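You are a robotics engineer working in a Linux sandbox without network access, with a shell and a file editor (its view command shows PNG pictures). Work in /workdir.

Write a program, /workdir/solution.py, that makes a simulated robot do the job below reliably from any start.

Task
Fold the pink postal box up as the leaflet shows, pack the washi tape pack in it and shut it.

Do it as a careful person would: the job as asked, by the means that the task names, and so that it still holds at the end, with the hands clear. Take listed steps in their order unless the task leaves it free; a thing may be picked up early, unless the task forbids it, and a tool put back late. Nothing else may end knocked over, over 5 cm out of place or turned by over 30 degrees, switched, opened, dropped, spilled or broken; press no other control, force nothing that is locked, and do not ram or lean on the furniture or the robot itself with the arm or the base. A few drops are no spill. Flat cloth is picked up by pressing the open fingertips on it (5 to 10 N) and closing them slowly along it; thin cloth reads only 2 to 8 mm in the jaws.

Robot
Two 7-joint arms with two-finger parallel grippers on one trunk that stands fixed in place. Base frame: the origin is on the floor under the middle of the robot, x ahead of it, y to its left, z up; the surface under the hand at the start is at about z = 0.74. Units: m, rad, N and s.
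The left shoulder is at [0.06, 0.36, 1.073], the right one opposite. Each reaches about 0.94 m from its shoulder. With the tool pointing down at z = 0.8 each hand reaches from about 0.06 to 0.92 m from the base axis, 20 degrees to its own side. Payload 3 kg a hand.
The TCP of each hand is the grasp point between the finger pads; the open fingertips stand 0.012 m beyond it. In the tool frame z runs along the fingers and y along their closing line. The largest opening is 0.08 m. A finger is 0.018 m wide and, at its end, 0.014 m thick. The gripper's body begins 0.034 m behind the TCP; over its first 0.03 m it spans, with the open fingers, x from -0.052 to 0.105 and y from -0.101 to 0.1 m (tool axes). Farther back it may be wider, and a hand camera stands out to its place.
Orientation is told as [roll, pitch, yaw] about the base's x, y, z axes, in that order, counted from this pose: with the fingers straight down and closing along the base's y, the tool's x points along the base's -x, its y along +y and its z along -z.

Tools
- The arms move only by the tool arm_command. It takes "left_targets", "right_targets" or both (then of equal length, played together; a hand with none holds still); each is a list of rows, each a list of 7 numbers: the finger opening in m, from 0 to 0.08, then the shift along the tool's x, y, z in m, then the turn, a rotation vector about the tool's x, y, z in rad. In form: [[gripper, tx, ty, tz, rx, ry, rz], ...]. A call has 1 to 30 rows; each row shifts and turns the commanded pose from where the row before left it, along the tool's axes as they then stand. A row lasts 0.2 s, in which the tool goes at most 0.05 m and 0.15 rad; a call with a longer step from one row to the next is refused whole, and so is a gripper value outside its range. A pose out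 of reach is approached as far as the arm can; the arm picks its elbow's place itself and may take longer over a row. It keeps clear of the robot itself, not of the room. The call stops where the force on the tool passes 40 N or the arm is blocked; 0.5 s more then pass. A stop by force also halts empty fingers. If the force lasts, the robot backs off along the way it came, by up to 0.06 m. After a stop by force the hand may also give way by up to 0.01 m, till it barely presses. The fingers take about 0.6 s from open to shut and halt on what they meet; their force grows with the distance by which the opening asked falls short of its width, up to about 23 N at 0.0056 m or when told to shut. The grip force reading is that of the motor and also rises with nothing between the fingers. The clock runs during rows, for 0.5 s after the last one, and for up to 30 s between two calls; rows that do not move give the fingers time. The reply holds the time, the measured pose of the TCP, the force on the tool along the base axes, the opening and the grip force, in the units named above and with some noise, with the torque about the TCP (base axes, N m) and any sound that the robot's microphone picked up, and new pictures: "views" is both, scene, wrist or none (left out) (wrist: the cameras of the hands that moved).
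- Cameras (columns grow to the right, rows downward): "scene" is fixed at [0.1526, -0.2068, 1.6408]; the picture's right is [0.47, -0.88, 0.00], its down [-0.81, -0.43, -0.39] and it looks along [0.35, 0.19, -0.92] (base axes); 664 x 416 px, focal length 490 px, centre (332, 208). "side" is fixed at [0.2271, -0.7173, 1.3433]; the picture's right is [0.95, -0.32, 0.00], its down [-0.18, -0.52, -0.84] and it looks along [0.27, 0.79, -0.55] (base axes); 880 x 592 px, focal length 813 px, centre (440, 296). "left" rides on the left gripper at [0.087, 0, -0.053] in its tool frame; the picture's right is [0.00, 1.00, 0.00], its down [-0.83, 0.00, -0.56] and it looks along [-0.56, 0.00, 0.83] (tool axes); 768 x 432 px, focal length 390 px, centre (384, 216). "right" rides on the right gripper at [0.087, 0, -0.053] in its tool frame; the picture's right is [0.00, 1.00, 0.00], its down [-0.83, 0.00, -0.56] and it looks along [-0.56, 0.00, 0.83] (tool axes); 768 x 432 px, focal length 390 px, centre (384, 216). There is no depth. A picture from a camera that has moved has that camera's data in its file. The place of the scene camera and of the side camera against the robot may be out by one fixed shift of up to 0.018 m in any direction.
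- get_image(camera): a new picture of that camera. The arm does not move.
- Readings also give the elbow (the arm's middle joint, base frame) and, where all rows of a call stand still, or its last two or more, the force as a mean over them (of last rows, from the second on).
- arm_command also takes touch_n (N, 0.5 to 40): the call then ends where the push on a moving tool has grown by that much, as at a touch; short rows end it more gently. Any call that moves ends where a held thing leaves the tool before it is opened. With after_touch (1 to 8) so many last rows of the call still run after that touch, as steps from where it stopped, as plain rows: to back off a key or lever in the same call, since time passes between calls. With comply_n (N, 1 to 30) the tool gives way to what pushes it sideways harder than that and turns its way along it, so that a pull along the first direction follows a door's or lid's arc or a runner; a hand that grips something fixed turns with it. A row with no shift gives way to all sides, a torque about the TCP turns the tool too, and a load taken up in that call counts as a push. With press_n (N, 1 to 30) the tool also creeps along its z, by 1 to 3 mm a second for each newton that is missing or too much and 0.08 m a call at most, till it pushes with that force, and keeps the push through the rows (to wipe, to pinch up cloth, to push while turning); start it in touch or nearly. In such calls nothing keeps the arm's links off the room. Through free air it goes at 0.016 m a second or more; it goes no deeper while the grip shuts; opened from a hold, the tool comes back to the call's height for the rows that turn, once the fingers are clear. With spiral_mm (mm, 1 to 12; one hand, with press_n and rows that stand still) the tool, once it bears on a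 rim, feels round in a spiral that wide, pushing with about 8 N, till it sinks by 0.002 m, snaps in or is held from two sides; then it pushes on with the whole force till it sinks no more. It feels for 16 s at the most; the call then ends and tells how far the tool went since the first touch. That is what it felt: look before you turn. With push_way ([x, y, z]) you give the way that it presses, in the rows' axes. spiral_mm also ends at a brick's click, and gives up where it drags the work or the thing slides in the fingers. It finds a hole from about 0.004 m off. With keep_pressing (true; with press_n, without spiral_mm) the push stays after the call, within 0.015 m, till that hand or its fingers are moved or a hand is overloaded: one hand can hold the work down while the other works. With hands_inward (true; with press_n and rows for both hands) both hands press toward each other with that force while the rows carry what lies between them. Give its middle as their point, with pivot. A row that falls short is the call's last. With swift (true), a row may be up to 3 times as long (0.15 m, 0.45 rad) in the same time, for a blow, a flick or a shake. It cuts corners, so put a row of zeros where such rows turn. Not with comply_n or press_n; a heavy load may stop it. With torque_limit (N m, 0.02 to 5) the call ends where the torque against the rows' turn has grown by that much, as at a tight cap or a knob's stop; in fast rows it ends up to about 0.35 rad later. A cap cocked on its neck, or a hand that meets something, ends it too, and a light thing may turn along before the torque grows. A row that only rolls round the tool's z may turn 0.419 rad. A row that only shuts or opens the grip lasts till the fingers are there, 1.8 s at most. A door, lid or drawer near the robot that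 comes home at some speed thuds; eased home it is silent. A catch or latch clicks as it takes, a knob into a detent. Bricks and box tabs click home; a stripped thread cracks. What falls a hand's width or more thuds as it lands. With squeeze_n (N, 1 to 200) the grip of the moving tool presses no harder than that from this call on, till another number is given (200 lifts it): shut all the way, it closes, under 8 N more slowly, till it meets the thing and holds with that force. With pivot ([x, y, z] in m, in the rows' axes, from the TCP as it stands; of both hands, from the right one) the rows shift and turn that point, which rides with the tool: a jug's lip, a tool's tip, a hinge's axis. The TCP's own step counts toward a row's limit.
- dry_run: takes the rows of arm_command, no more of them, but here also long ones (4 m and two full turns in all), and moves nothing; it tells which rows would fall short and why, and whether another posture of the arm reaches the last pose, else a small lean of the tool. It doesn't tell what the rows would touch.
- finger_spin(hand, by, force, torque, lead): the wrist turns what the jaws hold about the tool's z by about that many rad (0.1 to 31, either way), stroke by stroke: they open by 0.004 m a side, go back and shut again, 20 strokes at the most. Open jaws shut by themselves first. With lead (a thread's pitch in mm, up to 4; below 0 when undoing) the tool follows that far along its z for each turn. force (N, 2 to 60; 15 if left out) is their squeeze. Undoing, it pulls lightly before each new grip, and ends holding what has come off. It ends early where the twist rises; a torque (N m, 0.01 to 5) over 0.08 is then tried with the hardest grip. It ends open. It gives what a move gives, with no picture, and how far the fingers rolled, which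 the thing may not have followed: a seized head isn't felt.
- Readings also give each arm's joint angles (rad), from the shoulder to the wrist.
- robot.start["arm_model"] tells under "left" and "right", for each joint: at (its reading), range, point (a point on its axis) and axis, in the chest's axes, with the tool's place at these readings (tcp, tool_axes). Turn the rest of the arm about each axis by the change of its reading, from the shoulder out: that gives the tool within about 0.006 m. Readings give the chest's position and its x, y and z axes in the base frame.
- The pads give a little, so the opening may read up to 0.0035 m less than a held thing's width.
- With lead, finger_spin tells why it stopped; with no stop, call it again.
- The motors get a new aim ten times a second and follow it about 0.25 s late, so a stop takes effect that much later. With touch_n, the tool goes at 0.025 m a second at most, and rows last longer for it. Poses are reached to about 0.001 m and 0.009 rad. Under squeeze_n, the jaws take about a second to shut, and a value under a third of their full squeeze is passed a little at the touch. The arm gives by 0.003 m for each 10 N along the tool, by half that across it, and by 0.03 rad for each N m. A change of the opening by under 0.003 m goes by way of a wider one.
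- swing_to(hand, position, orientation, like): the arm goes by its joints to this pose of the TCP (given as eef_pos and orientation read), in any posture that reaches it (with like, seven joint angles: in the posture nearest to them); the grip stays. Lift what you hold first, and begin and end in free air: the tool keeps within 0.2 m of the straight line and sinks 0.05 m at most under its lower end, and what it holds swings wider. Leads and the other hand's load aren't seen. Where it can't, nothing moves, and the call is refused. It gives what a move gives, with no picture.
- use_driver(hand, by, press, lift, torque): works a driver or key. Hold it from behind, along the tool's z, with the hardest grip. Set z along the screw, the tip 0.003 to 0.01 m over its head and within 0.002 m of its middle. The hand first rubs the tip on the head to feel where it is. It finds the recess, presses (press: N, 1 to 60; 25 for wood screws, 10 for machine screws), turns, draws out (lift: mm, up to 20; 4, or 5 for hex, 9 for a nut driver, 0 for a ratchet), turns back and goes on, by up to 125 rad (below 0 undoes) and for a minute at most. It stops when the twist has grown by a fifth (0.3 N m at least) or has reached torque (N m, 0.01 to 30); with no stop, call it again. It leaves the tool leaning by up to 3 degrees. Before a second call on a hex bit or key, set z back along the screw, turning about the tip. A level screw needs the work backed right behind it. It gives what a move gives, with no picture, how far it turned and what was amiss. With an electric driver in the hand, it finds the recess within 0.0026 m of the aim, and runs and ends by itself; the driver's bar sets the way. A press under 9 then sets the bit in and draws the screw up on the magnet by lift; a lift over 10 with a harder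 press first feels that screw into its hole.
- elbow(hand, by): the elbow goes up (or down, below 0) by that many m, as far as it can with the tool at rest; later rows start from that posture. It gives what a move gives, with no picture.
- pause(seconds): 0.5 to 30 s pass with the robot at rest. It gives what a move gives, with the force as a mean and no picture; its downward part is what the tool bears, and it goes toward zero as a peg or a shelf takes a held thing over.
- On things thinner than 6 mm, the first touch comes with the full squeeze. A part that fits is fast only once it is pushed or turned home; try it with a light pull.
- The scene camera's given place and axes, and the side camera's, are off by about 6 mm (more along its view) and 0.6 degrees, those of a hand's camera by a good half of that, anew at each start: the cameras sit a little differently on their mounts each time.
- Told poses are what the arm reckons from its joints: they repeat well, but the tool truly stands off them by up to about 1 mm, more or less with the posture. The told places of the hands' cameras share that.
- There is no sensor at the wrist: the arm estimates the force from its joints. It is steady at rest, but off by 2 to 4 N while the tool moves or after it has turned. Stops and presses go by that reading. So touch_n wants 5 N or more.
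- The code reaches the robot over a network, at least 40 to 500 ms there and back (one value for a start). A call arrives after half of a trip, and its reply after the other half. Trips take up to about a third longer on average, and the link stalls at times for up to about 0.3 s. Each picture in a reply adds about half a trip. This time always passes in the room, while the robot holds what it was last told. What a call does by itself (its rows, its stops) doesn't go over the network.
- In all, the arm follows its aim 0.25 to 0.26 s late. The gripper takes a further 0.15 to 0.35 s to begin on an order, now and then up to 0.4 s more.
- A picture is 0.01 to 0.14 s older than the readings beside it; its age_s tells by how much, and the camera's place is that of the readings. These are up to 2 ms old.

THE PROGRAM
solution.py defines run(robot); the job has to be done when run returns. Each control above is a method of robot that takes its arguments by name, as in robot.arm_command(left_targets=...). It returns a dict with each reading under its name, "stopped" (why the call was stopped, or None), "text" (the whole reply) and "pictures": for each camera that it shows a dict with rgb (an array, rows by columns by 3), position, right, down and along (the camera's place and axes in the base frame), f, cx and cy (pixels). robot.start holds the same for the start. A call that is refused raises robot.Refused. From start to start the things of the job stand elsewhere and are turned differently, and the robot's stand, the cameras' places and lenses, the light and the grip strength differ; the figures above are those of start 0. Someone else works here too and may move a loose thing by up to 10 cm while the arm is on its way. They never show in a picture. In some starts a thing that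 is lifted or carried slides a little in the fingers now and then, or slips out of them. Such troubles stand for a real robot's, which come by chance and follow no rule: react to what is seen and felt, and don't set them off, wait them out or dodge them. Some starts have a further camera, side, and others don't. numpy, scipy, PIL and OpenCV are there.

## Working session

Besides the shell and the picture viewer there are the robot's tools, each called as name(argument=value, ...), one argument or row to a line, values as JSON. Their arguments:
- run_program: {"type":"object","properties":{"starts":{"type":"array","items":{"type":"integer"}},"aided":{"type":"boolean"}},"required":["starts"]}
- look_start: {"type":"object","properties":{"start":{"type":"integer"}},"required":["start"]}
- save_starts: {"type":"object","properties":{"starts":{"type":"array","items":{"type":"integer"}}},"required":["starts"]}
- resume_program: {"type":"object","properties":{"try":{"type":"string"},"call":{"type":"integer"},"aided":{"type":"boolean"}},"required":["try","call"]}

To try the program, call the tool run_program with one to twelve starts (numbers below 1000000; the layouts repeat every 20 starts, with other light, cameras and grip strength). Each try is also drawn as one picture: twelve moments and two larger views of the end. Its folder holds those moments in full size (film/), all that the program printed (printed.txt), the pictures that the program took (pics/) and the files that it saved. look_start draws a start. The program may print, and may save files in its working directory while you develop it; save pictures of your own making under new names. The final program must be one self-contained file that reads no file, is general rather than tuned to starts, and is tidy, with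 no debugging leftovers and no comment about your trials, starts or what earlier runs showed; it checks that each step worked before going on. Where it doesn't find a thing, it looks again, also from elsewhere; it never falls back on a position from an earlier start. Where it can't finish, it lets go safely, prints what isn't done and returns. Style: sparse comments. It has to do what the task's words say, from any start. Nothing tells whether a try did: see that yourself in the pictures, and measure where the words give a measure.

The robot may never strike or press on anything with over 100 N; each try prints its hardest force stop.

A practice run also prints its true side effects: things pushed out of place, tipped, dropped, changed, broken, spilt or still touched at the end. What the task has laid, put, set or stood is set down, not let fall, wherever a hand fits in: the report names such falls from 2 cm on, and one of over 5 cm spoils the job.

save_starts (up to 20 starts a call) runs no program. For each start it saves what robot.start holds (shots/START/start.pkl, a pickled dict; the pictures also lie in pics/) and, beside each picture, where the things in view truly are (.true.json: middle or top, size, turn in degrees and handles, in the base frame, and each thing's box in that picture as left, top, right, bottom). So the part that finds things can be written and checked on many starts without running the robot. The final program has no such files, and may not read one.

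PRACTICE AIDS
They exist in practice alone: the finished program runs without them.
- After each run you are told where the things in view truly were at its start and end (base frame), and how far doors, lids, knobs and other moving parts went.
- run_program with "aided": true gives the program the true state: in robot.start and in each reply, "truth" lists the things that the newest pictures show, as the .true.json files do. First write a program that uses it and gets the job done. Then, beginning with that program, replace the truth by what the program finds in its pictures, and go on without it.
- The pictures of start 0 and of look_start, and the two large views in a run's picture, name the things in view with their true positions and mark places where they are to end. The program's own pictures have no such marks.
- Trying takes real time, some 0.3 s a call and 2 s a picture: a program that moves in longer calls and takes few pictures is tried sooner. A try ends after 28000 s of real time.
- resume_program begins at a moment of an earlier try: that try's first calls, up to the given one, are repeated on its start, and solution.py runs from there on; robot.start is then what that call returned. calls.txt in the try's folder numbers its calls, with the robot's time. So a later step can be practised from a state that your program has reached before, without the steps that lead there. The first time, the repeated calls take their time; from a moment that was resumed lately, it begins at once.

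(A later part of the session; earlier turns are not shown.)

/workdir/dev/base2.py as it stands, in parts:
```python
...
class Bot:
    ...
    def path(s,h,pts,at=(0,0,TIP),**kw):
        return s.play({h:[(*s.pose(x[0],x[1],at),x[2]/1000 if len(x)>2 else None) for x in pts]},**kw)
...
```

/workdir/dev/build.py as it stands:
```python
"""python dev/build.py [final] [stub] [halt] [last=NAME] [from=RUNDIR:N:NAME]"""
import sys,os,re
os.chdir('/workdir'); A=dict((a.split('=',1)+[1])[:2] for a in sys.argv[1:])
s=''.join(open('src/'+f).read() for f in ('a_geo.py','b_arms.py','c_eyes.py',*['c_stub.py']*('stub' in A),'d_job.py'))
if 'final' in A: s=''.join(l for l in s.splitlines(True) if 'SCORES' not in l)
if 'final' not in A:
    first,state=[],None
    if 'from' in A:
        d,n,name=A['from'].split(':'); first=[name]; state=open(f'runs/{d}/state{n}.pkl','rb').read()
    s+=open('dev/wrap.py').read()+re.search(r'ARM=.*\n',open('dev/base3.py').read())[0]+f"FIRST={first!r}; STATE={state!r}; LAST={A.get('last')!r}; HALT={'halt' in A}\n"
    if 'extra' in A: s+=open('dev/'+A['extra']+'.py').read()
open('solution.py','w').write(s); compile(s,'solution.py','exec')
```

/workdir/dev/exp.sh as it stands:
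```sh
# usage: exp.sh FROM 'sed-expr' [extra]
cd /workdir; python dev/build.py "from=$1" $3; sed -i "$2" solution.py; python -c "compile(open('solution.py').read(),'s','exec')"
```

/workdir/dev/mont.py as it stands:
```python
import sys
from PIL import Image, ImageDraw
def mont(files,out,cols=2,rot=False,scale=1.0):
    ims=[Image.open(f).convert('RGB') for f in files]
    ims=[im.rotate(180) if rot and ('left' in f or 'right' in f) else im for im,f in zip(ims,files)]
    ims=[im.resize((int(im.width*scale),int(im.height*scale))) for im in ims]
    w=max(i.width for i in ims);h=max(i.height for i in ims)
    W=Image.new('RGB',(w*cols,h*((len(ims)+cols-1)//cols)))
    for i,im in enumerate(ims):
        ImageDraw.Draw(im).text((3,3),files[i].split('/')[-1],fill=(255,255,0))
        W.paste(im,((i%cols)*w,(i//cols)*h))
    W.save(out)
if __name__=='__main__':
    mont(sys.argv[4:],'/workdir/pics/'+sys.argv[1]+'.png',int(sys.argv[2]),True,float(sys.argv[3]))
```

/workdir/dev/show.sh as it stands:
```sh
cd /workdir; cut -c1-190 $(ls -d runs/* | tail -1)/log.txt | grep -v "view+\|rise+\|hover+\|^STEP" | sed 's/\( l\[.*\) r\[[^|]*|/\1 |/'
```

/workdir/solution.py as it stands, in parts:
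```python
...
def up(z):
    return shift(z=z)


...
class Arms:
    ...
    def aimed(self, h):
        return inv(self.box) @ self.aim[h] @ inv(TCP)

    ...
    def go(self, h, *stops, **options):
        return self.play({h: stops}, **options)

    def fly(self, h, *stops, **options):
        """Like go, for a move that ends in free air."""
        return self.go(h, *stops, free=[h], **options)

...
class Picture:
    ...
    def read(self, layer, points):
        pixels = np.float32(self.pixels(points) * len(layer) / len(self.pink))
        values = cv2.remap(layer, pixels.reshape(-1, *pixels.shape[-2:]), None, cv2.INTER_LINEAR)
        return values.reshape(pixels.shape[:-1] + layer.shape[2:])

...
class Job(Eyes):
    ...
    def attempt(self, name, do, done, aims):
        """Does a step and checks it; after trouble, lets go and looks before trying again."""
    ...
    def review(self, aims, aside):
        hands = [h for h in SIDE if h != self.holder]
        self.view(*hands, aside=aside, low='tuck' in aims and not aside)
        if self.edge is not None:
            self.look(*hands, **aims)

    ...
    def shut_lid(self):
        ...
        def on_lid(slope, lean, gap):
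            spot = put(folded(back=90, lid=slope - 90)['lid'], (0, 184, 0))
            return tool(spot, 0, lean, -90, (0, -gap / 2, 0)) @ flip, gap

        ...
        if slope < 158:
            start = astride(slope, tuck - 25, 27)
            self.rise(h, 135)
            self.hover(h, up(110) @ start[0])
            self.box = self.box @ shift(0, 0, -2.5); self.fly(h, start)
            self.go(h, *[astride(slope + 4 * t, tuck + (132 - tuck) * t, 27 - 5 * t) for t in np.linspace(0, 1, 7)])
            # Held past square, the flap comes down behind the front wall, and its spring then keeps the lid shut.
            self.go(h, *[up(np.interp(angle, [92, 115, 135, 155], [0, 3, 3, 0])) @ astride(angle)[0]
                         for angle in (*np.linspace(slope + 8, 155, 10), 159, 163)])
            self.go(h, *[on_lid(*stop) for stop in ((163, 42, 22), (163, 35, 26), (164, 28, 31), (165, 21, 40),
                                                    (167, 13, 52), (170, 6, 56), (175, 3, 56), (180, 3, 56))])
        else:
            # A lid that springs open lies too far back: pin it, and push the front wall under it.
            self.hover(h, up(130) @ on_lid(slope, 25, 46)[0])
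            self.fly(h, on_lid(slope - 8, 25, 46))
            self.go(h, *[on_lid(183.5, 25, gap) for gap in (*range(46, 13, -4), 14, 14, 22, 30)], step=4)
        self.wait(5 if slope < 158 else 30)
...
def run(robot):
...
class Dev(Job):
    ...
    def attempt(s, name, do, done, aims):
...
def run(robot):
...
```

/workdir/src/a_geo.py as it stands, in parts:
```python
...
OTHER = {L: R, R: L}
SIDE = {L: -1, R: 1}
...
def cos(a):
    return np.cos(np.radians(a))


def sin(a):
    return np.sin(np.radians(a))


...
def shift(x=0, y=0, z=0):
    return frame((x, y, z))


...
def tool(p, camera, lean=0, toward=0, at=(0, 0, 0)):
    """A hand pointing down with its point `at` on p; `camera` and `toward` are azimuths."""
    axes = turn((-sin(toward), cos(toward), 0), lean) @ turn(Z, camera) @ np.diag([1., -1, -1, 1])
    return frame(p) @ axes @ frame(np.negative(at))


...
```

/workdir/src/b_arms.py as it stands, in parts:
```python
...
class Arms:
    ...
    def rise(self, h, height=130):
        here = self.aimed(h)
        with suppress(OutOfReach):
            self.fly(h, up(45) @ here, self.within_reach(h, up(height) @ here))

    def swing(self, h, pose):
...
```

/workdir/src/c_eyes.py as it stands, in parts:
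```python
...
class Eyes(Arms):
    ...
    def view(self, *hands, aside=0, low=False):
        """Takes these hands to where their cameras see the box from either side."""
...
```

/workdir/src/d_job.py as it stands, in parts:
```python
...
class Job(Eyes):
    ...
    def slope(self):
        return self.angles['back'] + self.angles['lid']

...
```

View /workdir/pics/m.png

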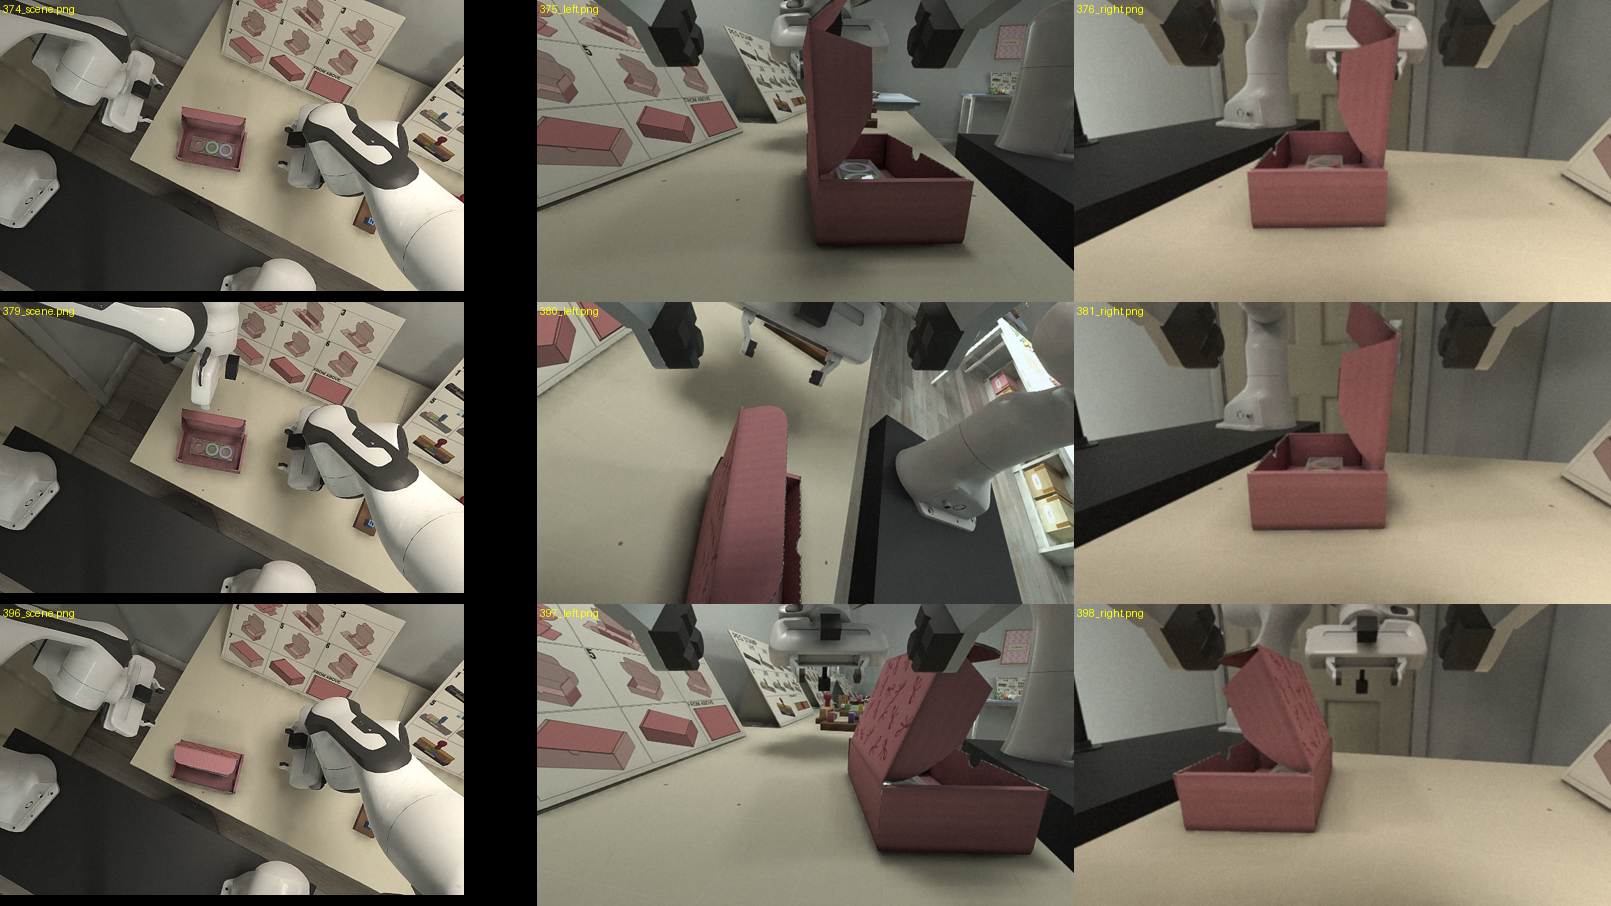

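```bash
cd /workdir && python - <<'E'
import subprocess
subprocess.run(['python','dev/build.py','halt','from=115_start115:348:shutting'])
s=open('solution.py').read()
s=s.replace("for angle in (*np.linspace(slope + 8, 155, 10), 159, 163)])","for angle in np.linspace(slope + 8, 135, 8)])\n            self.go(h, *[on_lid(135,21,g) for g in (30,40,50,60,70,70,70)], on_lid(150,21,70), on_lid(163,21,70), on_lid(176,10,70)); self.fly(h, up(130) @ self.aimed(h)); self.review(dict(lid=90,tuck=90,back=90),0); self.attempt('x', lambda: sys.exit(), None, {})")
open('solution.py','w').write(s)
E
```

```text
(no output)
```

resume_program(
  try="115_start115",
  call=348,
  aided=true,
)

```text
start 115: the program ran to its end; ended at 784 s after 16 calls; force stops 0; side effects: none; picture: runs/117_start115/film.png
truly, at the start (base frame, m): pink postal box middle [0.335, -0.146, 0.741], turned -74.0 degrees; washi tape pack middle [0.473, 0.057, 0.75], turned -24.0 degrees; pink postal box inside top [0.339, -0.145, 0.742], turned -74.0 degrees; pink postal box left lid wing middle [0.458, -0.007, 0.741], turned to 0.0 degrees (shut 90.0, open 0.0); pink postal box left back ear middle [0.378, -0.018, 0.741], turned to 0.0 degrees (shut 90.0, open 0.0); pink postal box tuck flap middle [0.554, -0.084, 0.741], turned to -0.0 degrees (shut 90.0, open 0.0); pink postal box lid middle [0.483, -0.104, 0.741], turned to -0.0 degrees (shut 90.0, open 0.0); pink postal box back wall middle [0.41, -0.125, 0.741], turned to -0.0 degrees (shut 90.0, open 0.0); pink postal box left wall top middle [0.297, -0.01, 0.741], turned to 0.0 degrees (shut 90.0, open 0.0); pink postal box left inner wall middle [0.29, 0.015, 0.741], turned to 0.0 degrees (shut 90.0, open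 0.0); pink postal box left outer wall middle [0.304, -0.035, 0.741], turned to 0.0 degrees (shut 90.0, open 0.0); letter peg middle [0.48, -0.55, 0.767], turned -90.0 degrees; letter peg middle [0.425, -0.55, 0.767], turned -90.0 degrees; pink postal box right lid wing middle [0.512, -0.2, 0.741], turned to 0.0 degrees (shut 90.0, open 0.0); letter rack middle [0.425, -0.55, 0.75], turned -90.0 degrees; letter peg middle [0.37, -0.55, 0.767], turned -90.0 degrees
truly, at the end (base frame, m): pink postal box middle [0.342, -0.08, 0.741], turned -74.0 degrees; washi tape pack middle [0.34, -0.081, 0.752], turned -74.0 degrees; pink postal box left lid wing middle [0.325, -0.001, 0.823], turned to 95.4 degrees (shut 90.0, open 0.0); pink postal box right lid wing middle [0.37, -0.156, 0.823], turned to 96.8 degrees (shut 90.0, open 0.0); pink postal box left wall top middle [0.317, 0.005, 0.789], turned to 86.9 degrees (shut 90.0, open 0.0); pink postal box right wall top middle [0.367, -0.166, 0.789], turned to 89.6 degrees (shut 90.0, open 0.0); pink postal box left outer wall middle [0.317, 0.007, 0.765], turned to 89.4 degrees (shut 90.0, open 0.0); pink postal box right outer wall middle [0.368, -0.168, 0.765], turned to 89.5 degrees (shut 90.0, open 0.0); pink postal box left inner wall middle [0.318, 0.002, 0.766], turned to 92.2 degrees (shut 90.0, open 0.0); pink postal box left front ear middle [0.288, -0.004, 0.763], turned to 89.5 degrees (shut 90.0, open 0.0); pink postal box lid middle [0.363, -0.074, 0.831], turned to 34.2 degrees (shut 90.0, open 0.0); pink postal box back wall middle [0.393, -0.066, 0.765], turned to 91.6 degrees (shut 90.0, open 0.0); pink postal box tuck flap middle [0.314, -0.089, 0.869], turned to 67.6 degrees (shut 90.0, open 0.0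); pink postal box front wall middle [0.291, -0.095, 0.765], turned to 90.0 degrees (shut 90.0, open 0.0); letter peg middle [0.425, -0.55, 0.767], turned -90.0 degrees; letter peg middle [0.48, -0.55, 0.767], turned -90.0 degrees
truly, parts that move: pink postal box left lid wing turns from 90 (shut) to 0 (open) degrees: 0 at the start, 0 to 95.4 on the way, 95.4 at the end; pink postal box left back ear turns from 90 (shut) to 0 (open) degrees: 0 at the start, 0 to 89.5 on the way, 89.5 at the end; pink postal box tuck flap turns from 90 (shut) to 0 (open) degrees: -0 at the start, -0 to 133.6 on the way, 67.6 at the end; pink postal box lid turns from 90 (shut) to 0 (open) degrees: -0 at the start, -16.3 to 84.4 on the way, 34.2 at the end; pink postal box back wall turns from 90 (shut) to 0 (open) degrees: -0 at the start, -0 to 91.6 on the way, 91.6 at the end; pink postal box left wall top turns from 90 (shut) to 0 (open) degrees: 0 at the start, 0 to 86.9 on the way, 86.9 at the end; pink postal box left inner wall turns from 90 (shut) to 0 (open) degrees: 0 at the start, 0 to 92.2 on the way, 92.2 at the end; pink postal box left outer wall turns from 90 (shut) to 0 (open) degrees: 0 at the start, 0 to 89.4 on the way, 89.4 at the end
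```

```bash
cd /workdir && sh dev/show.sh; ls runs/117*; tail -3 runs/117*/calls.txt
```

```text
  353 LOOK 0.96 moved[-0.8 -1.8 -1.1] ERR[0.1 -0.1 0.2] lid=-13(-16)
  354:762 shut_lid+18 l[0 83 167] e[-0.4 -0.6 0.0] F[0 0 2] g34.2 |[0 0 1] -0/0
  355:765 shut_lid+19 l[1 59 137] e[0.6 0.3 1.2] F[-2 -1 7] g20.0 |[0 0 1] -0/0 tuck=132 lid=-10
  356:768 shut_lid+21 l[0 -13 108] e[-0.1 0.6 0.2] F[-2 0 2] g19.8 |[-1 -2 1] -0/0 lid=40
  357:771 shut_lid+23 l[0 -63 50] e[0.2 0.3 0.1] F[-1 0 5] g70.6 |[0 -5 1] -0/0 tuck=69 lid=84
  358:774 shut_lid+23 l[0 -62 179] e[0.3 0.9 -0.1] F[-2 -3 0] g70.4 |[0 -22 1] -0/0 lid=34
  364 LOOK 0.98 moved[-0.3 -22.4 0.2] lid=36 tuck=66 ERR[-0.1 -0.7 0.4]
calls.txt
film
film.png
log.txt
looks.pkl
pics
printed.txt
solution.py
state348.pkl
state364.pkl
362 782.2 s get_image
363 782.9 s get_image
364 783.5 s get_image
```

```bash
cd /workdir && cp src/d_job.py dev/d_job_v2.py && python - <<'E'
import sys
sys.path.insert(0,'dev'); from ed import *
J('''            gap = radius * sin(tuck) / cos(24) + np.interp(tuck, [60, 100], [20, 1.6])
            return tool(spot, 0, slope - 114, -90, (0, gap / 2, 0)) @ flip, gap
''','''            lean = max(slope + tuck / 2 - 180, min(slope - 114, -28))
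            aslant = lean - (slope + tuck / 2 - 180)
            gap = radius * sin(tuck) / sin(slope - lean) + np.interp(aslant, [16, 36], [1.6, 20])
            return tool(spot, 0, lean, -90, (0, gap / 2, 0)) @ flip, gap
''')
E
sh dev/exp.sh 117_start115:364:shutting 's/start = astride(slope, tuck - 25, 27)/start = astride(slope, tuck - 10, 27)/; s/27 - 5 \* t) for t in np.linspace(0, 1, 7)\])/27 - 5 * t) for t in np.linspace(0, .5, 4).repeat(3)]);self.go(h, *[astride(slope + 4 * t, tuck + (132 - tuck) * t, 27 - 5 * t) for t in np.linspace(.5, 1, 4).repeat(3)])/' halt
```

```text
(no output)
```

resume_program(
  try="117_start115",
  call=364,
  aided=true,
)

```text
start 115: the program ran to its end; ended at 1224 s after 190 calls; force stops 0; side effects: none; picture: runs/118_start115/film.png
truly, at the start (base frame, m): pink postal box middle [0.335, -0.146, 0.741], turned -74.0 degrees; washi tape pack middle [0.473, 0.057, 0.75], turned -24.0 degrees; pink postal box inside top [0.339, -0.145, 0.742], turned -74.0 degrees; pink postal box left lid wing middle [0.458, -0.007, 0.741], turned to 0.0 degrees (shut 90.0, open 0.0); pink postal box left back ear middle [0.378, -0.018, 0.741], turned to 0.0 degrees (shut 90.0, open 0.0); pink postal box tuck flap middle [0.554, -0.084, 0.741], turned to -0.0 degrees (shut 90.0, open 0.0); pink postal box lid middle [0.483, -0.104, 0.741], turned to -0.0 degrees (shut 90.0, open 0.0); pink postal box back wall middle [0.41, -0.125, 0.741], turned to -0.0 degrees (shut 90.0, open 0.0); pink postal box left wall top middle [0.297, -0.01, 0.741], turned to 0.0 degrees (shut 90.0, open 0.0); pink postal box left inner wall middle [0.29, 0.015, 0.741], turned to 0.0 degrees (shut 90.0, open 0.0); pink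 postal box left outer wall middle [0.304, -0.035, 0.741], turned to 0.0 degrees (shut 90.0, open 0.0); letter peg middle [0.48, -0.55, 0.767], turned -90.0 degrees; letter peg middle [0.425, -0.55, 0.767], turned -90.0 degrees; pink postal box right lid wing middle [0.512, -0.2, 0.741], turned to 0.0 degrees (shut 90.0, open 0.0); letter rack middle [0.425, -0.55, 0.75], turned -90.0 degrees; letter peg middle [0.37, -0.55, 0.767], turned -90.0 degrees
truly, at the end (base frame, m): pink postal box middle [0.529, -0.011, 0.741], turned -74.0 degrees; washi tape pack middle [0.515, -0.015, 0.752], turned -73.0 degrees; pink postal box left lid wing middle [0.507, 0.067, 0.813], turned to 95.1 degrees (shut 90.0, open 0.0); pink postal box right lid wing middle [0.551, -0.088, 0.813], turned to 96.6 degrees (shut 90.0, open 0.0); leaflet middle [0.743, -0.164, 0.873], turned -90.0 degrees; pink postal box left wall top middle [0.505, 0.074, 0.789], turned to 86.7 degrees (shut 90.0, open 0.0); pink postal box right wall top middle [0.553, -0.096, 0.789], turned to 89.0 degrees (shut 90.0, open 0.0); pink postal box left outer wall middle [0.504, 0.077, 0.765], turned to 89.4 degrees (shut 90.0, open 0.0); pink postal box right outer wall middle [0.554, -0.099, 0.765], turned to 89.4 degrees (shut 90.0, open 0.0); pink postal box left inner wall middle [0.505, 0.072, 0.766], turned to 92.5 degrees (shut 90.0, open 0.0); pink postal box right inner wall middle [0.552, -0.094, 0.766], turned to 90.2 degrees (shut 90.0, open 0.0); pink postal box right front ear middle [0.524, -0.104, 0.763], turned to 89.5 degrees (shut 90.0, open 0.0); pink postal box tuck flap middle [0.485, -0.023, 0.853], turned to 60.2 degrees (shut 90.0, open 0.0); pink postal box lid middle [0.542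, -0.007, 0.824], turned to 46.0 degrees (shut 90.0, open 0.0); pink postal box back wall middle [0.58, 0.003, 0.765], turned to 91.6 degrees (shut 90.0, open 0.0); pink postal box front wall middle [0.478, -0.025, 0.765], turned to 91.6 degrees (shut 90.0, open 0.0)
truly, parts that move: pink postal box left lid wing turns from 90 (shut) to 0 (open) degrees: 0 at the start, 0 to 95.4 on the way, 95.1 at the end; pink postal box left back ear turns from 90 (shut) to 0 (open) degrees: 0 at the start, 0 to 89.5 on the way, 89.5 at the end; pink postal box tuck flap turns from 90 (shut) to 0 (open) degrees: -0 at the start, -0 to 133.6 on the way, 60.2 at the end; pink postal box lid turns from 90 (shut) to 0 (open) degrees: -0 at the start, -16.3 to 87.2 on the way, 46 at the end; pink postal box back wall turns from 90 (shut) to 0 (open) degrees: -0 at the start, -0 to 91.6 on the way, 91.6 at the end; pink postal box left wall top turns from 90 (shut) to 0 (open) degrees: 0 at the start, 0 to 86.9 on the way, 86.7 at the end; pink postal box left inner wall turns from 90 (shut) to 0 (open) degrees: 0 at the start, 0 to 92.5 on the way, 92.5 at the end; pink postal box left outer wall turns from 90 (shut) to 0 (open) degrees: 0 at the start, 0 to 89.4 on the way, 89.4 at the end
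```

```bash
cd /workdir && sh dev/show.sh | head -24
```

```text
  369 LOOK 0.99 moved[0.5 0.2 0.1] ERR[0.4 -0.5 0.4]
  370:793 shut_lid+20 l[0 -12 123] e[0.3 0.0 0.1] F[0 -2 2] g49.0 |[0 1 1] -0/0
  371:797 shut_lid+21 l[0 -11 114] e[-0.2 0.5 0.5] F[-1 -1 1] g33.1 |[0 11 1] -0/0 tuck=80 lid=41
  372:801 shut_lid+21 l[0 -7 111] e[0.1 0.5 0.5] F[-1 -2 2] g19.4 |[-2 24 1] -0/0 tuck=76 lid=48
  373:805 shut_lid+23 l[0 -32 67] e[0.3 0.2 0.6] F[-2 -1 2] g19.4 |[-2 21 1] 1/0 lid=75
  374:807 shut_lid+25 l[1 -56 52] e[0.6 0.7 3.5] F[-2 -1 10] g55.6 |[-2 20 1] -0/0 tuck=46 lid=87
  375:813 shut_lid+32 pause l[1 -56 51] e[0.6 0.7 3.0] F[0 -1 8] g55.6 |[-2 20 1] -0/0
  376:815 shut_lid+33 l[0 -56 178] e[-0.1 0.6 -0.6] F[-1 0 1] g55.6 |[-2 20 1] -0/0 tuck=60 lid=45
  382 LOOK 0.98 moved[-2.6 19.1 -0.1] lid=46 tuck=111 ERR[-0.6 -0.7 0.4] tuck=111(60)
SAID shutting the lid: not done yet
  387 LOOK 0.91 moved[0.6 0.6 0.2] ERR[-0.1 -0.1 0.5] tuck=111(60)
  388:837 shut_lid+20 l[0 -20 102] e[0.2 -0.3 -0.3] F[-2 -1 2] g35.8 |[1 13 1] -1/0 tuck=68 lid=54
  389:841 shut_lid+21 l[0 -17 100] e[0.1 0.0 0.1] F[-2 -2 2] g25.9 |[0 21 1] -1/0 tuck=75
  390:844 shut_lid+21 l[0 -18 100] e[0.5 0.2 0.8] F[-1 -2 1] g20.0 |[0 22 1] -1/0 lid=56
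  391:848 shut_lid+23 l[1 -32 67] e[0.5 0.0 0.5] F[-3 -1 2] g20.0 |[0 21 1] -1/0 lid=75
  392:850 shut_lid+25 l[1 -57 52] e[1.0 -0.3 3.1] F[-1 0 8] g56.2 |[0 20 1] -1/0 tuck=53 lid=87
  393:856 shut_lid+32 pause l[1 -57 51] e[1.0 -0.4 2.6] F[-1 0 6] g56.2 |[0 20 1] -1/0
  394:858 shut_lid+33 l[-1 -57 179] e[-0.5 0.0 0.1] F[-1 0 0] g56.0 |[0 20 1] -1/0 tuck=60 lid=46
  400 LOOK 0.99 moved[-0.7 19.6 -0.3] tuck=59 ERR[-0.4 -0.5 0.3]
SAID shutting the lid: not done yet
  405 LOOK 0.99 moved[0.5 0.4 -0.1] tuck=55 ERR[0.1 -0.1 0.1]
  406:879 shut_lid+20 l[1 -27 111] e[0.5 -1.2 0.1] F[-2 -2 2] g50.9 |[0 0 1] -0/0
  407:883 shut_lid+21 l[0 -22 101] e[0.1 0.8 0.8] F[0 -2 2] g34.9 |[0 11 1] -0/0 tuck=76 lid=51
  408:887 shut_lid+21 l[0 -18 97] e[0.0 0.5 0.0] F[-1 -2 2] g19.1 |[-1 22 1] -0/0 lid=58
```

```bash
cd /workdir && cp dev/d_job_v2.py src/d_job.py && python - <<'E'
import sys
sys.path.insert(0,'dev'); from ed import *
J('''        slope, tuck = self.slope(), self.angles['tuck']
        if slope < 158:
''','''        slope, tuck = self.slope(), self.angles['tuck']
        if 110 < slope < 158:
            self.brace(OTHER[h])
        if slope < 158:
''')
J('''            self.go(h, *[on_lid(*stop) for stop in ((163, 42, 22), (163, 35, 26), (164, 28, 31), (165, 21, 40),
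                                                    (167, 13, 52), (170, 6, 56), (175, 3, 56), (180, 3, 56))])
''','''            self.go(h, *[on_lid(163, lean, self.opening[h]) for lean in (41, 33, 26)], on_lid(164, 22, 30),
                    on_lid(165, 18, 40), *[on_lid(167, 13, 52)] * 3, on_lid(170, 6, 56), on_lid(180, 3, 56), step=8)
''')
J('''        self.fly(h, up(10) @ self.aimed(h), up(130) @ self.aimed(h))
''','''        self.fly(h, up(10) @ self.aimed(h), up(130) @ self.aimed(h))
        if 110 < slope < 158:
            self.view(h)
            self.rise(OTHER[h], 200)
''')
J('''    def shut_lid(self):
''','''    def brace(self, h):
        """Sets the fingertips behind the back wall, as a half-open lid would push the box away."""
        stop = tool((0, 67, 37), 90 - 25 * SIDE[h], 36, 90 - 25 * SIDE[h])
        self.rise(h)
        self.swing(h, shift(0, 15, 190) @ stop)
        self.fly(h, (shift(0, 15) @ stop, 0), stop)

    def shut_lid(self):
''')
E('''                self.fly(h, (up(125 - self.aimed(h)[2, 3]) @ self.aimed(h), 80))
''','''                with suppress(OutOfReach):
                    self.fly(h, (up(125 - self.aimed(h)[2, 3]) @ self.aimed(h), 80))
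''')
E
sh dev/exp.sh 117_start115:364:shutting 's/for _ in range(10):/for _ in range(1):/' halt
```

```text
(no output)
```

resume_program(
  try="117_start115",
  call=364,
  aided=true,
)

```text
start 115: the program ran to its end; ended at 797 s after 7 calls; force stops 0; side effects: none; picture: runs/119_start115/film.png
truly, at the start (base frame, m): pink postal box middle [0.335, -0.146, 0.741], turned -74.0 degrees; washi tape pack middle [0.473, 0.057, 0.75], turned -24.0 degrees; pink postal box inside top [0.339, -0.145, 0.742], turned -74.0 degrees; pink postal box left lid wing middle [0.458, -0.007, 0.741], turned to 0.0 degrees (shut 90.0, open 0.0); pink postal box left back ear middle [0.378, -0.018, 0.741], turned to 0.0 degrees (shut 90.0, open 0.0); pink postal box tuck flap middle [0.554, -0.084, 0.741], turned to -0.0 degrees (shut 90.0, open 0.0); pink postal box lid middle [0.483, -0.104, 0.741], turned to -0.0 degrees (shut 90.0, open 0.0); pink postal box back wall middle [0.41, -0.125, 0.741], turned to -0.0 degrees (shut 90.0, open 0.0); pink postal box left wall top middle [0.297, -0.01, 0.741], turned to 0.0 degrees (shut 90.0, open 0.0); pink postal box left inner wall middle [0.29, 0.015, 0.741], turned to 0.0 degrees (shut 90.0, open 0.0); pink postal box left outer wall middle [0.304, -0.035, 0.741], turned to 0.0 degrees (shut 90.0, open 0.0); letter peg middle [0.48, -0.55, 0.767], turned -90.0 degrees; letter peg middle [0.425, -0.55, 0.767], turned -90.0 degrees; pink postal box right lid wing middle [0.512, -0.2, 0.741], turned to 0.0 degrees (shut 90.0, open 0.0); letter rack middle [0.425, -0.55, 0.75], turned -90.0 degrees; letter peg middle [0.37, -0.55, 0.767], turned -90.0 degrees
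truly, at the end (base frame, m): pink postal box middle [0.342, -0.08, 0.741], turned -74.0 degrees; washi tape pack middle [0.34, -0.081, 0.752], turned -74.0 degrees; pink postal box inside top [0.346, -0.079, 0.742], turned -74.0 degrees; pink postal box back wall middle [0.393, -0.066, 0.765], turned to 91.6 degrees (shut 90.0, open 0.0); pink postal box lid middle [0.363, -0.074, 0.831], turned to 34.2 degrees (shut 90.0, open 0.0); pink postal box left back ear middle [0.346, 0.013, 0.763], turned to 89.5 degrees (shut 90.0, open 0.0); pink postal box right lid wing middle [0.37, -0.156, 0.823], turned to 96.8 degrees (shut 90.0, open 0.0); pink postal box left lid wing middle [0.325, -0.001, 0.823], turned to 95.4 degrees (shut 90.0, open 0.0); pink postal box right wall top middle [0.367, -0.166, 0.789], turned to 89.6 degrees (shut 90.0, open 0.0); pink postal box left wall top middle [0.317, 0.005, 0.789], turned to 86.9 degrees (shut 90.0, open 0.0); pink postal box right outer wall middle [0.368, -0.168, 0.765], turned to 89.5 degrees (shut 90.0, open 0.0); pink postal box left outer wall middle [0.317, 0.007, 0.765], turned to 89.4 degrees (shut 90.0, open 0.0); pink postal box front wall middle [0.291, -0.095, 0.765], turned to 90.0 degrees (shut 90.0, open 0.0); pink postal box tuck flap middle [0.314, -0.089, 0.869], turned to 67.6 degrees (shut 90.0, open 0.0); leaflet middle [0.743, -0.164, 0.873], turned -90.0 degrees
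truly, parts that move: pink postal box left lid wing turns from 90 (shut) to 0 (open) degrees: 0 at the start, 0 to 95.4 on the way, 95.4 at the end; pink postal box left back ear turns from 90 (shut) to 0 (open) degrees: 0 at the start, 0 to 89.5 on the way, 89.5 at the end; pink postal box tuck flap turns from 90 (shut) to 0 (open) degrees: -0 at the start, -0 to 67.6 on the way, 67.6 at the end; pink postal box lid turns from 90 (shut) to 0 (open) degrees: -0 at the start, -0 to 34.2 on the way, 34.2 at the end; pink postal box back wall turns from 90 (shut) to 0 (open) degrees: -0 at the start, -0 to 91.6 on the way, 91.6 at the end; pink postal box left wall top turns from 90 (shut) to 0 (open) degrees: 0 at the start, 0 to 86.9 on the way, 86.9 at the end; pink postal box left inner wall turns from 90 (shut) to 0 (open) degrees: 0 at the start, 0 to 92.2 on the way, 92.2 at the end; pink postal box left outer wall turns from 90 (shut) to 0 (open) degrees: 0 at the start, 0 to 89.4 on the way, 89.4 at the end
```

```bash
cd /workdir && sh dev/show.sh | head -24
```

```text
  366:789 brace+4 swing_to |[0 1 1] -0/0
  367:792 brace+5 r[0 67 37] e[0.0 -0.4 0.0] F[-3 -2 5] g0.0 |[0 1 1] -0/0
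TROUBLE a pose is out of reach
```

```bash
cd /workdir && cut -c1-260 runs/119_start115/log.txt; ls runs/119_start115/pics; cd runs/119_start115; python ../../dev/mont.py m 2 1 pics/*side.png film/11*.png
```

```text
STEP shutting the lid 364 {'box': [341.3, -80.1, -73.6], 'edge': 224, 'end': 130, 'holder': None, 'locked': {'left', 'right'}}
  365:786 rise+3 r[190 33 255] e[0.3 0.0 0.5] F[-2 -3 2] g79.9 |[0 1 1] -0/0 lw=95 lbe=90 tuck=68 lid=34 back=92 lT=87 lI=92 lO=89 rw=97 rI=91 rbe=90 rT=90 rO=90 rfe=90 front=90 lfe=90
  366:789 brace+4 swing_to |[0 1 1] -0/0
  367:792 brace+5 r[0 67 37] e[0.0 -0.4 0.0] F[-3 -2 5] g0.0 |[0 1 1] -0/0
  368:794 rise+3 l[-151 87 259] e[-0.3 -1.0 -0.5] F[0 -2 -1] g79.9 |[0 1 1] -0/0
  369:796 hover+3 l[-23 0 256] e[-22.6 14.3 0.3] F[-2 1 2] g79.9 |[0 1 1] -0/0 !!left hand out of reach, approached as far as the arm can: row 6 (row 6: the arm would meet the other arm; shor
TROUBLE a pose is out of reach
414_right.json
414_right.png
421_side.json
421_side.png
```

View /workdir/pics/m.png

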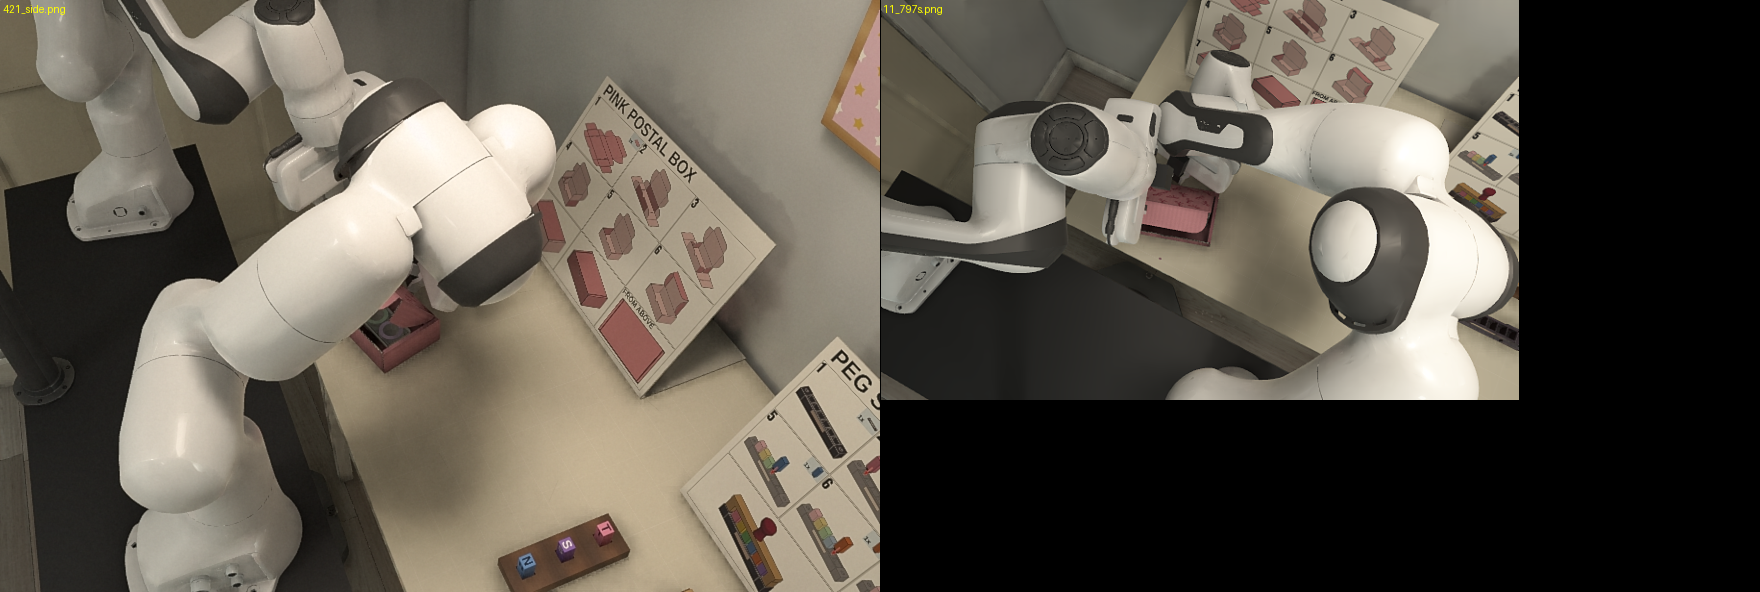

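```bash
cd /workdir && python - <<'E'
import sys
sys.path.insert(0,'dev'); from ed import *
J('''        stop = tool((0, 67, 37), 90 - 25 * SIDE[h], 36, 90 - 25 * SIDE[h])
''','''        s = SIDE[h]
        stop = tool((25 * s, 66, 37), 90 - 25 * s, 36, 90 - 25 * s, (0, -47 * s, 0))
''')
J("self.fly(h, (shift(0, 15) @ stop, 0), stop)","self.fly(h, (shift(0, 15) @ stop, 80), stop)")
J("Sets the fingertips behind","Sets a fingertip behind")
E
sh dev/exp.sh 117_start115:364:shutting 's/for _ in range(10):/for _ in range(1):/' halt
```

```text
(no output)
```

resume_program(
  try="117_start115",
  call=364,
  aided=true,
)

```text
start 115: the program ran to its end; ended at 838 s after 23 calls; force stops 0; side effects: none; picture: runs/120_start115/film.png
truly, at the start (base frame, m): pink postal box middle [0.335, -0.146, 0.741], turned -74.0 degrees; washi tape pack middle [0.473, 0.057, 0.75], turned -24.0 degrees; pink postal box inside top [0.339, -0.145, 0.742], turned -74.0 degrees; pink postal box left lid wing middle [0.458, -0.007, 0.741], turned to 0.0 degrees (shut 90.0, open 0.0); pink postal box left back ear middle [0.378, -0.018, 0.741], turned to 0.0 degrees (shut 90.0, open 0.0); pink postal box tuck flap middle [0.554, -0.084, 0.741], turned to -0.0 degrees (shut 90.0, open 0.0); pink postal box lid middle [0.483, -0.104, 0.741], turned to -0.0 degrees (shut 90.0, open 0.0); pink postal box back wall middle [0.41, -0.125, 0.741], turned to -0.0 degrees (shut 90.0, open 0.0); pink postal box left wall top middle [0.297, -0.01, 0.741], turned to 0.0 degrees (shut 90.0, open 0.0); pink postal box left inner wall middle [0.29, 0.015, 0.741], turned to 0.0 degrees (shut 90.0, open 0.0); pink postal box left outer wall middle [0.304, -0.035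, 0.741], turned to 0.0 degrees (shut 90.0, open 0.0); letter peg middle [0.48, -0.55, 0.767], turned -90.0 degrees; letter peg middle [0.425, -0.55, 0.767], turned -90.0 degrees; pink postal box right lid wing middle [0.512, -0.2, 0.741], turned to 0.0 degrees (shut 90.0, open 0.0); letter rack middle [0.425, -0.55, 0.75], turned -90.0 degrees; letter peg middle [0.37, -0.55, 0.767], turned -90.0 degrees
truly, at the end (base frame, m): pink postal box middle [0.342, -0.08, 0.741], turned -75.0 degrees; washi tape pack middle [0.34, -0.08, 0.752], turned -76.0 degrees; pink postal box inside top [0.346, -0.079, 0.742], turned -75.0 degrees; pink postal box left wall top middle [0.319, 0.006, 0.789], turned to 86.9 degrees (shut 90.0, open 0.0); pink postal box right wall top middle [0.366, -0.165, 0.789], turned to 89.5 degrees (shut 90.0, open 0.0); pink postal box left outer wall middle [0.318, 0.008, 0.765], turned to 89.4 degrees (shut 90.0, open 0.0); pink postal box left lid wing middle [0.319, -0.002, 0.771], turned to 95.4 degrees (shut 90.0, open 0.0); pink postal box left inner wall middle [0.32, 0.003, 0.766], turned to 92.2 degrees (shut 90.0, open 0.0); pink postal box right outer wall middle [0.367, -0.168, 0.765], turned to 89.5 degrees (shut 90.0, open 0.0); pink postal box right inner wall middle [0.365, -0.163, 0.766], turned to 90.5 degrees (shut 90.0, open 0.0); pink postal box right lid wing middle [0.362, -0.158, 0.771], turned to 96.8 degrees (shut 90.0, open 0.0); pink postal box back wall middle [0.393, -0.066, 0.765], turned to 91.6 degrees (shut 90.0, open 0.0); pink postal box lid middle [0.342, -0.08, 0.788], turned to 89.4 degrees (shut 90.0, open 0.0); pink postal box tuck flap middle [0.292, -0.094, 0.766], turned to 90.2 degrees (shut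 90.0, open 0.0); pink postal box front wall middle [0.29, -0.094, 0.765], turned to 88.8 degrees (shut 90.0, open 0.0); letter peg middle [0.425, -0.55, 0.767], turned -90.0 degrees
truly, parts that move: pink postal box left lid wing turns from 90 (shut) to 0 (open) degrees: 0 at the start, 0 to 95.4 on the way, 95.4 at the end; pink postal box left back ear turns from 90 (shut) to 0 (open) degrees: 0 at the start, 0 to 0 on the way, 0 at the end; pink postal box tuck flap turns from 90 (shut) to 0 (open) degrees: -0 at the start, -0 to 127.2 on the way, 90.2 at the end; pink postal box lid turns from 90 (shut) to 0 (open) degrees: -0 at the start, -0 to 89.4 on the way, 89.4 at the end; pink postal box back wall turns from 90 (shut) to 0 (open) degrees: -0 at the start, -0 to 91.6 on the way, 91.6 at the end; pink postal box left wall top turns from 90 (shut) to 0 (open) degrees: 0 at the start, 0 to 86.9 on the way, 86.9 at the end; pink postal box left inner wall turns from 90 (shut) to 0 (open) degrees: 0 at the start, 0 to 92.2 on the way, 92.2 at the end; pink postal box left outer wall turns from 90 (shut) to 0 (open) degrees: 0 at the start, 0 to 89.4 on the way, 89.4 at the end
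```

```bash
cd /workdir && cut -c1-200 runs/120_start115/log.txt
```

```text
STEP shutting the lid 364 {'box': [341.3, -80.1, -73.6], 'edge': 224, 'end': 130, 'holder': None, 'locked': {'right', 'left'}}
  365:786 rise+3 r[190 33 255] e[0.3 0.0 0.5] F[-2 -3 2] g79.9 |[0 1 1] -0/0 lw=95 lbe=90 tuck=68 lid=34 back=92 lT=87 lI=92 lO=89 rw=97 rI=91 rbe=90 rT=90 rO=90 rfe=90 front=90 lfe=90
  366:789 brace+5 swing_to |[0 1 1] -0/0
  367:791 brace+6 r[67 47 37] e[-0.7 0.4 -0.3] F[-3 0 4] g79.9 |[0 1 1] -0/0
  368:793 rise+3 l[-151 87 260] e[-0.8 -0.7 0.0] F[-2 0 1] g79.9 |[0 1 1] -0/0
  369:798 hover+3 swing_to |[0 1 1] -0/0
  372 LOOK 0.99 moved[0.0 0.6 -0.4] tuck=63 rw=98 ERR[-0.1 -0.1 0.0]
  373:801 shut_lid+20 l[-1 -13 146] e[-0.6 0.8 0.3] F[-2 -1 2] g40.0 |[0 0 1] 0/0
  374:804 shut_lid+21 l[0 -8 110] e[0.1 -0.2 -0.4] F[-3 -4 4] g19.6 |[0 4 1] -1/0 tuck=127 lid=40
  375:807 shut_lid+23 l[0 -32 66] e[-0.3 -0.1 -0.3] F[-2 -2 1] g20.0 |[0 4 1] -1/0 tuck=124 lid=73
  376:810 shut_lid+25 l[0 -57 48] e[0.0 0.1 -0.2] F[0 -1 4] g55.8 |[0 0 1] -1/0 tuck=91 lid=89
  377:816 shut_lid+32 pause l[0 -57 47] e[-0.1 0.4 -1.0] F[-1 -1 2] g55.8 r[67 46 37] e[0.2 0.2 0.0] F[-2 0 4] g79.9 |[0 0 1] -1/0
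  378:818 shut_lid+33 l[0 -57 178] e[-0.4 -0.3 -0.7] F[-1 -2 -1] g55.8 |[0 0 1] -1/0
  379:822 view+12 swing_to |[0 0 1] -1/0
  380:825 rise+3 r[67 47 236] e[0.4 0.4 -0.4] F[-3 -2 2] g79.9 |[0 0 1] -1/0
  381:830 view+8 swing_to |[0 0 1] -1/0
  382:831 view+10 r[191 19 124] e[0.6 -0.3 -0.5] F[-3 -2 5] g79.9 |[0 0 1] -1/0
  383:834 view+8 swing_to |[0 0 1] -1/0
  384:836 view+10 l[-139 74 125] e[-0.3 -0.2 -0.2] F[-2 0 -1] g79.7 |[0 0 1] -1/0
  387 LOOK 0.95 moved[-0.6 0.1 -0.5] lid=94 tuck=91 ERR[-0.7 -0.1 0.4] lid=94(89)
DONE
```

```bash
cd /workdir && python - <<'E'
import sys
sys.path.insert(0,'dev'); from ed import *
J("slope, tuck = self.slope(), self.angles['tuck']","slope, tuck = self.slope(), min(self.angles['tuck'], 70)")
E
sh dev/exp.sh 117_start115:364:shutting 's/for _ in range(10):/for _ in range(1):/; s/^LID0 = -4/LID0 = 46/' extra=rs
```

```text
(no output)
```

resume_program(
  try="118_start115",
  call=400,
  aided=true,
)

```text
start 115: the program ran to its end; ended at 931 s after 26 calls; force stops 0; side effects: none; picture: runs/121_start115/film.png
truly, at the start (base frame, m): pink postal box middle [0.335, -0.146, 0.741], turned -74.0 degrees; washi tape pack middle [0.473, 0.057, 0.75], turned -24.0 degrees; pink postal box inside top [0.339, -0.145, 0.742], turned -74.0 degrees; pink postal box left lid wing middle [0.458, -0.007, 0.741], turned to 0.0 degrees (shut 90.0, open 0.0); pink postal box left back ear middle [0.378, -0.018, 0.741], turned to 0.0 degrees (shut 90.0, open 0.0); pink postal box tuck flap middle [0.554, -0.084, 0.741], turned to -0.0 degrees (shut 90.0, open 0.0); pink postal box lid middle [0.483, -0.104, 0.741], turned to -0.0 degrees (shut 90.0, open 0.0); pink postal box back wall middle [0.41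, -0.125, 0.741], turned to -0.0 degrees (shut 90.0, open 0.0); pink postal box left wall top middle [0.297, -0.01, 0.741], turned to 0.0 degrees (shut 90.0, open 0.0); pink postal box left inner wall middle [0.29, 0.015, 0.741], turned to 0.0 degrees (shut 90.0, open 0.0); pink postal box left outer wall middle [0.304, -0.035, 0.741], turned to 0.0 degrees (shut 90.0, open 0.0); letter peg middle [0.48, -0.55, 0.767], turned -90.0 degrees; letter peg middle [0.425, -0.55, 0.767], turned -90.0 degrees; pink postal box right lid wing middle [0.512, -0.2, 0.741], turned to 0.0 degrees (shut 90.0, open 0.0); letter rack middle [0.425, -0.55, 0.75], turned -90.0 degrees; letter peg middle [0.37, -0.55, 0.767], turned -90.0 degrees
truly, at the end (base frame, m): pink postal box middle [0.383, -0.067, 0.741], turned -76.0 degrees; washi tape pack middle [0.378, -0.068, 0.752], turned -77.0 degrees; pink postal box inside top [0.387, -0.066, 0.742], turned -76.0 degrees; pink postal box left wall top middle [0.361, 0.02, 0.789], turned to 86.8 degrees (shut 90.0, open 0.0); pink postal box right wall top middle [0.404, -0.153, 0.789], turned to 89.2 degrees (shut 90.0, open 0.0); pink postal box left outer wall middle [0.361, 0.022, 0.765], turned to 89.4 degrees (shut 90.0, open 0.0); pink postal box left lid wing middle [0.361, 0.011, 0.772], turned to 95.3 degrees (shut 90.0, open 0.0); pink postal box left inner wall middle [0.362, 0.017, 0.766], turned to 92.3 degrees (shut 90.0, open 0.0); pink postal box right outer wall middle [0.405, -0.155, 0.765], turned to 89.4 degrees (shut 90.0, open 0.0); pink postal box right lid wing middle [0.4, -0.145, 0.772], turned to 96.7 degrees (shut 90.0, open 0.0); pink postal box lid middle [0.382, -0.067, 0.789], turned to 88.0 degrees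 (shut 90.0, open 0.0); pink postal box back wall middle [0.434, -0.054, 0.765], turned to 91.6 degrees (shut 90.0, open 0.0); pink postal box tuck flap middle [0.332, -0.079, 0.769], turned to 91.4 degrees (shut 90.0, open 0.0); pink postal box front wall middle [0.33, -0.08, 0.765], turned to 88.9 degrees (shut 90.0, open 0.0); leaflet middle [0.743, -0.164, 0.873], turned -90.0 degrees; letter peg middle [0.48, -0.55, 0.767], turned -90.0 degrees
truly, parts that move: pink postal box left lid wing turns from 90 (shut) to 0 (open) degrees: 0 at the start, 0 to 95.4 on the way, 95.3 at the end; pink postal box left back ear turns from 90 (shut) to 0 (open) degrees: 0 at the start, 0 to 0 on the way, 0 at the end; pink postal box tuck flap turns from 90 (shut) to 0 (open) degrees: -0 at the start, -0 to 122.8 on the way, 91.4 at the end; pink postal box lid turns from 90 (shut) to 0 (open) degrees: -0 at the start, -0 to 88.1 on the way, 88 at the end; pink postal box back wall turns from 90 (shut) to 0 (open) degrees: -0 at the start, -0 to 91.6 on the way, 91.6 at the end; pink postal box left wall top turns from 90 (shut) to 0 (open) degrees: 0 at the start, 0 to 86.9 on the way, 86.8 at the end; pink postal box left inner wall turns from 90 (shut) to 0 (open) degrees: 0 at the start, 0 to 92.3 on the way, 92.3 at the end; pink postal box left outer wall turns from 90 (shut) to 0 (open) degrees: 0 at the start, 0 to 89.4 on the way, 89.4 at the end
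```

```bash
cd /workdir && sh dev/show.sh
```

```text
  367 LOOK 0.98 moved[-2.0 41.5 -0.6] lid=47 tuck=110 ERR[-0.6 -0.3 -0.2] tuck=110(61)
  369:881 brace+5 swing_to |[1 0 1] 0/0
  370:883 brace+6 r[67 46 37] e[-0.3 0.3 -0.1] F[-3 -1 4] g79.9 |[1 0 1] 0/0
  375 LOOK 0.79 moved[0.2 0.5 -0.3] rw=97 ERR[-0.4 0.2 -0.5] tuck=110(61)
  376:894 shut_lid+20 l[1 -31 129] e[0.7 -0.6 0.2] F[-2 -3 2] g41.0 |[0 0 1] 0/0
  377:897 shut_lid+21 l[0 -20 98] e[0.5 -1.5 0.5] F[-2 -4 3] g19.6 |[1 6 1] -2/0 tuck=123 lid=53
  378:900 shut_lid+23 l[0 -32 67] e[-0.1 -0.6 1.0] F[-2 -5 4] g19.8 |[2 5 1] -3/0 lid=72
  379:903 shut_lid+25 l[0 -58 50] e[0.3 -0.5 1.2] F[-1 -2 7] g55.6 |[1 2 1] -2/0 tuck=92 lid=88 front=89
  380:909 shut_lid+32 pause l[0 -58 50] e[0.1 -0.5 1.1] F[-2 -1 4] g55.6 |[1 2 1] -2/0
  381:911 shut_lid+33 l[-1 -57 180] e[-0.6 -0.2 1.4] F[-1 -2 0] g55.6 |[1 2 1] -2/0
  390 LOOK 0.97 moved[-0.2 0.9 -1.4] lid=96 tuck=93 ERR[-1.1 -0.9 0.1] lid=96(88)
DONE
{'back': 91.6, 'lid': 88.0, 'tuck': 91.4, 'left wing': 95.3, 'right wing': 96.7}
```

```bash
cd /workdir && sh dev/exp.sh 115_start115:348:shutting 's/^            self.fly(h, start)$/            self.box = self.box @ shift(0, -3, 4); self.fly(h, start)/; s/for _ in range(10):/for _ in range(1):/' halt
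```

```text
(no output)
```

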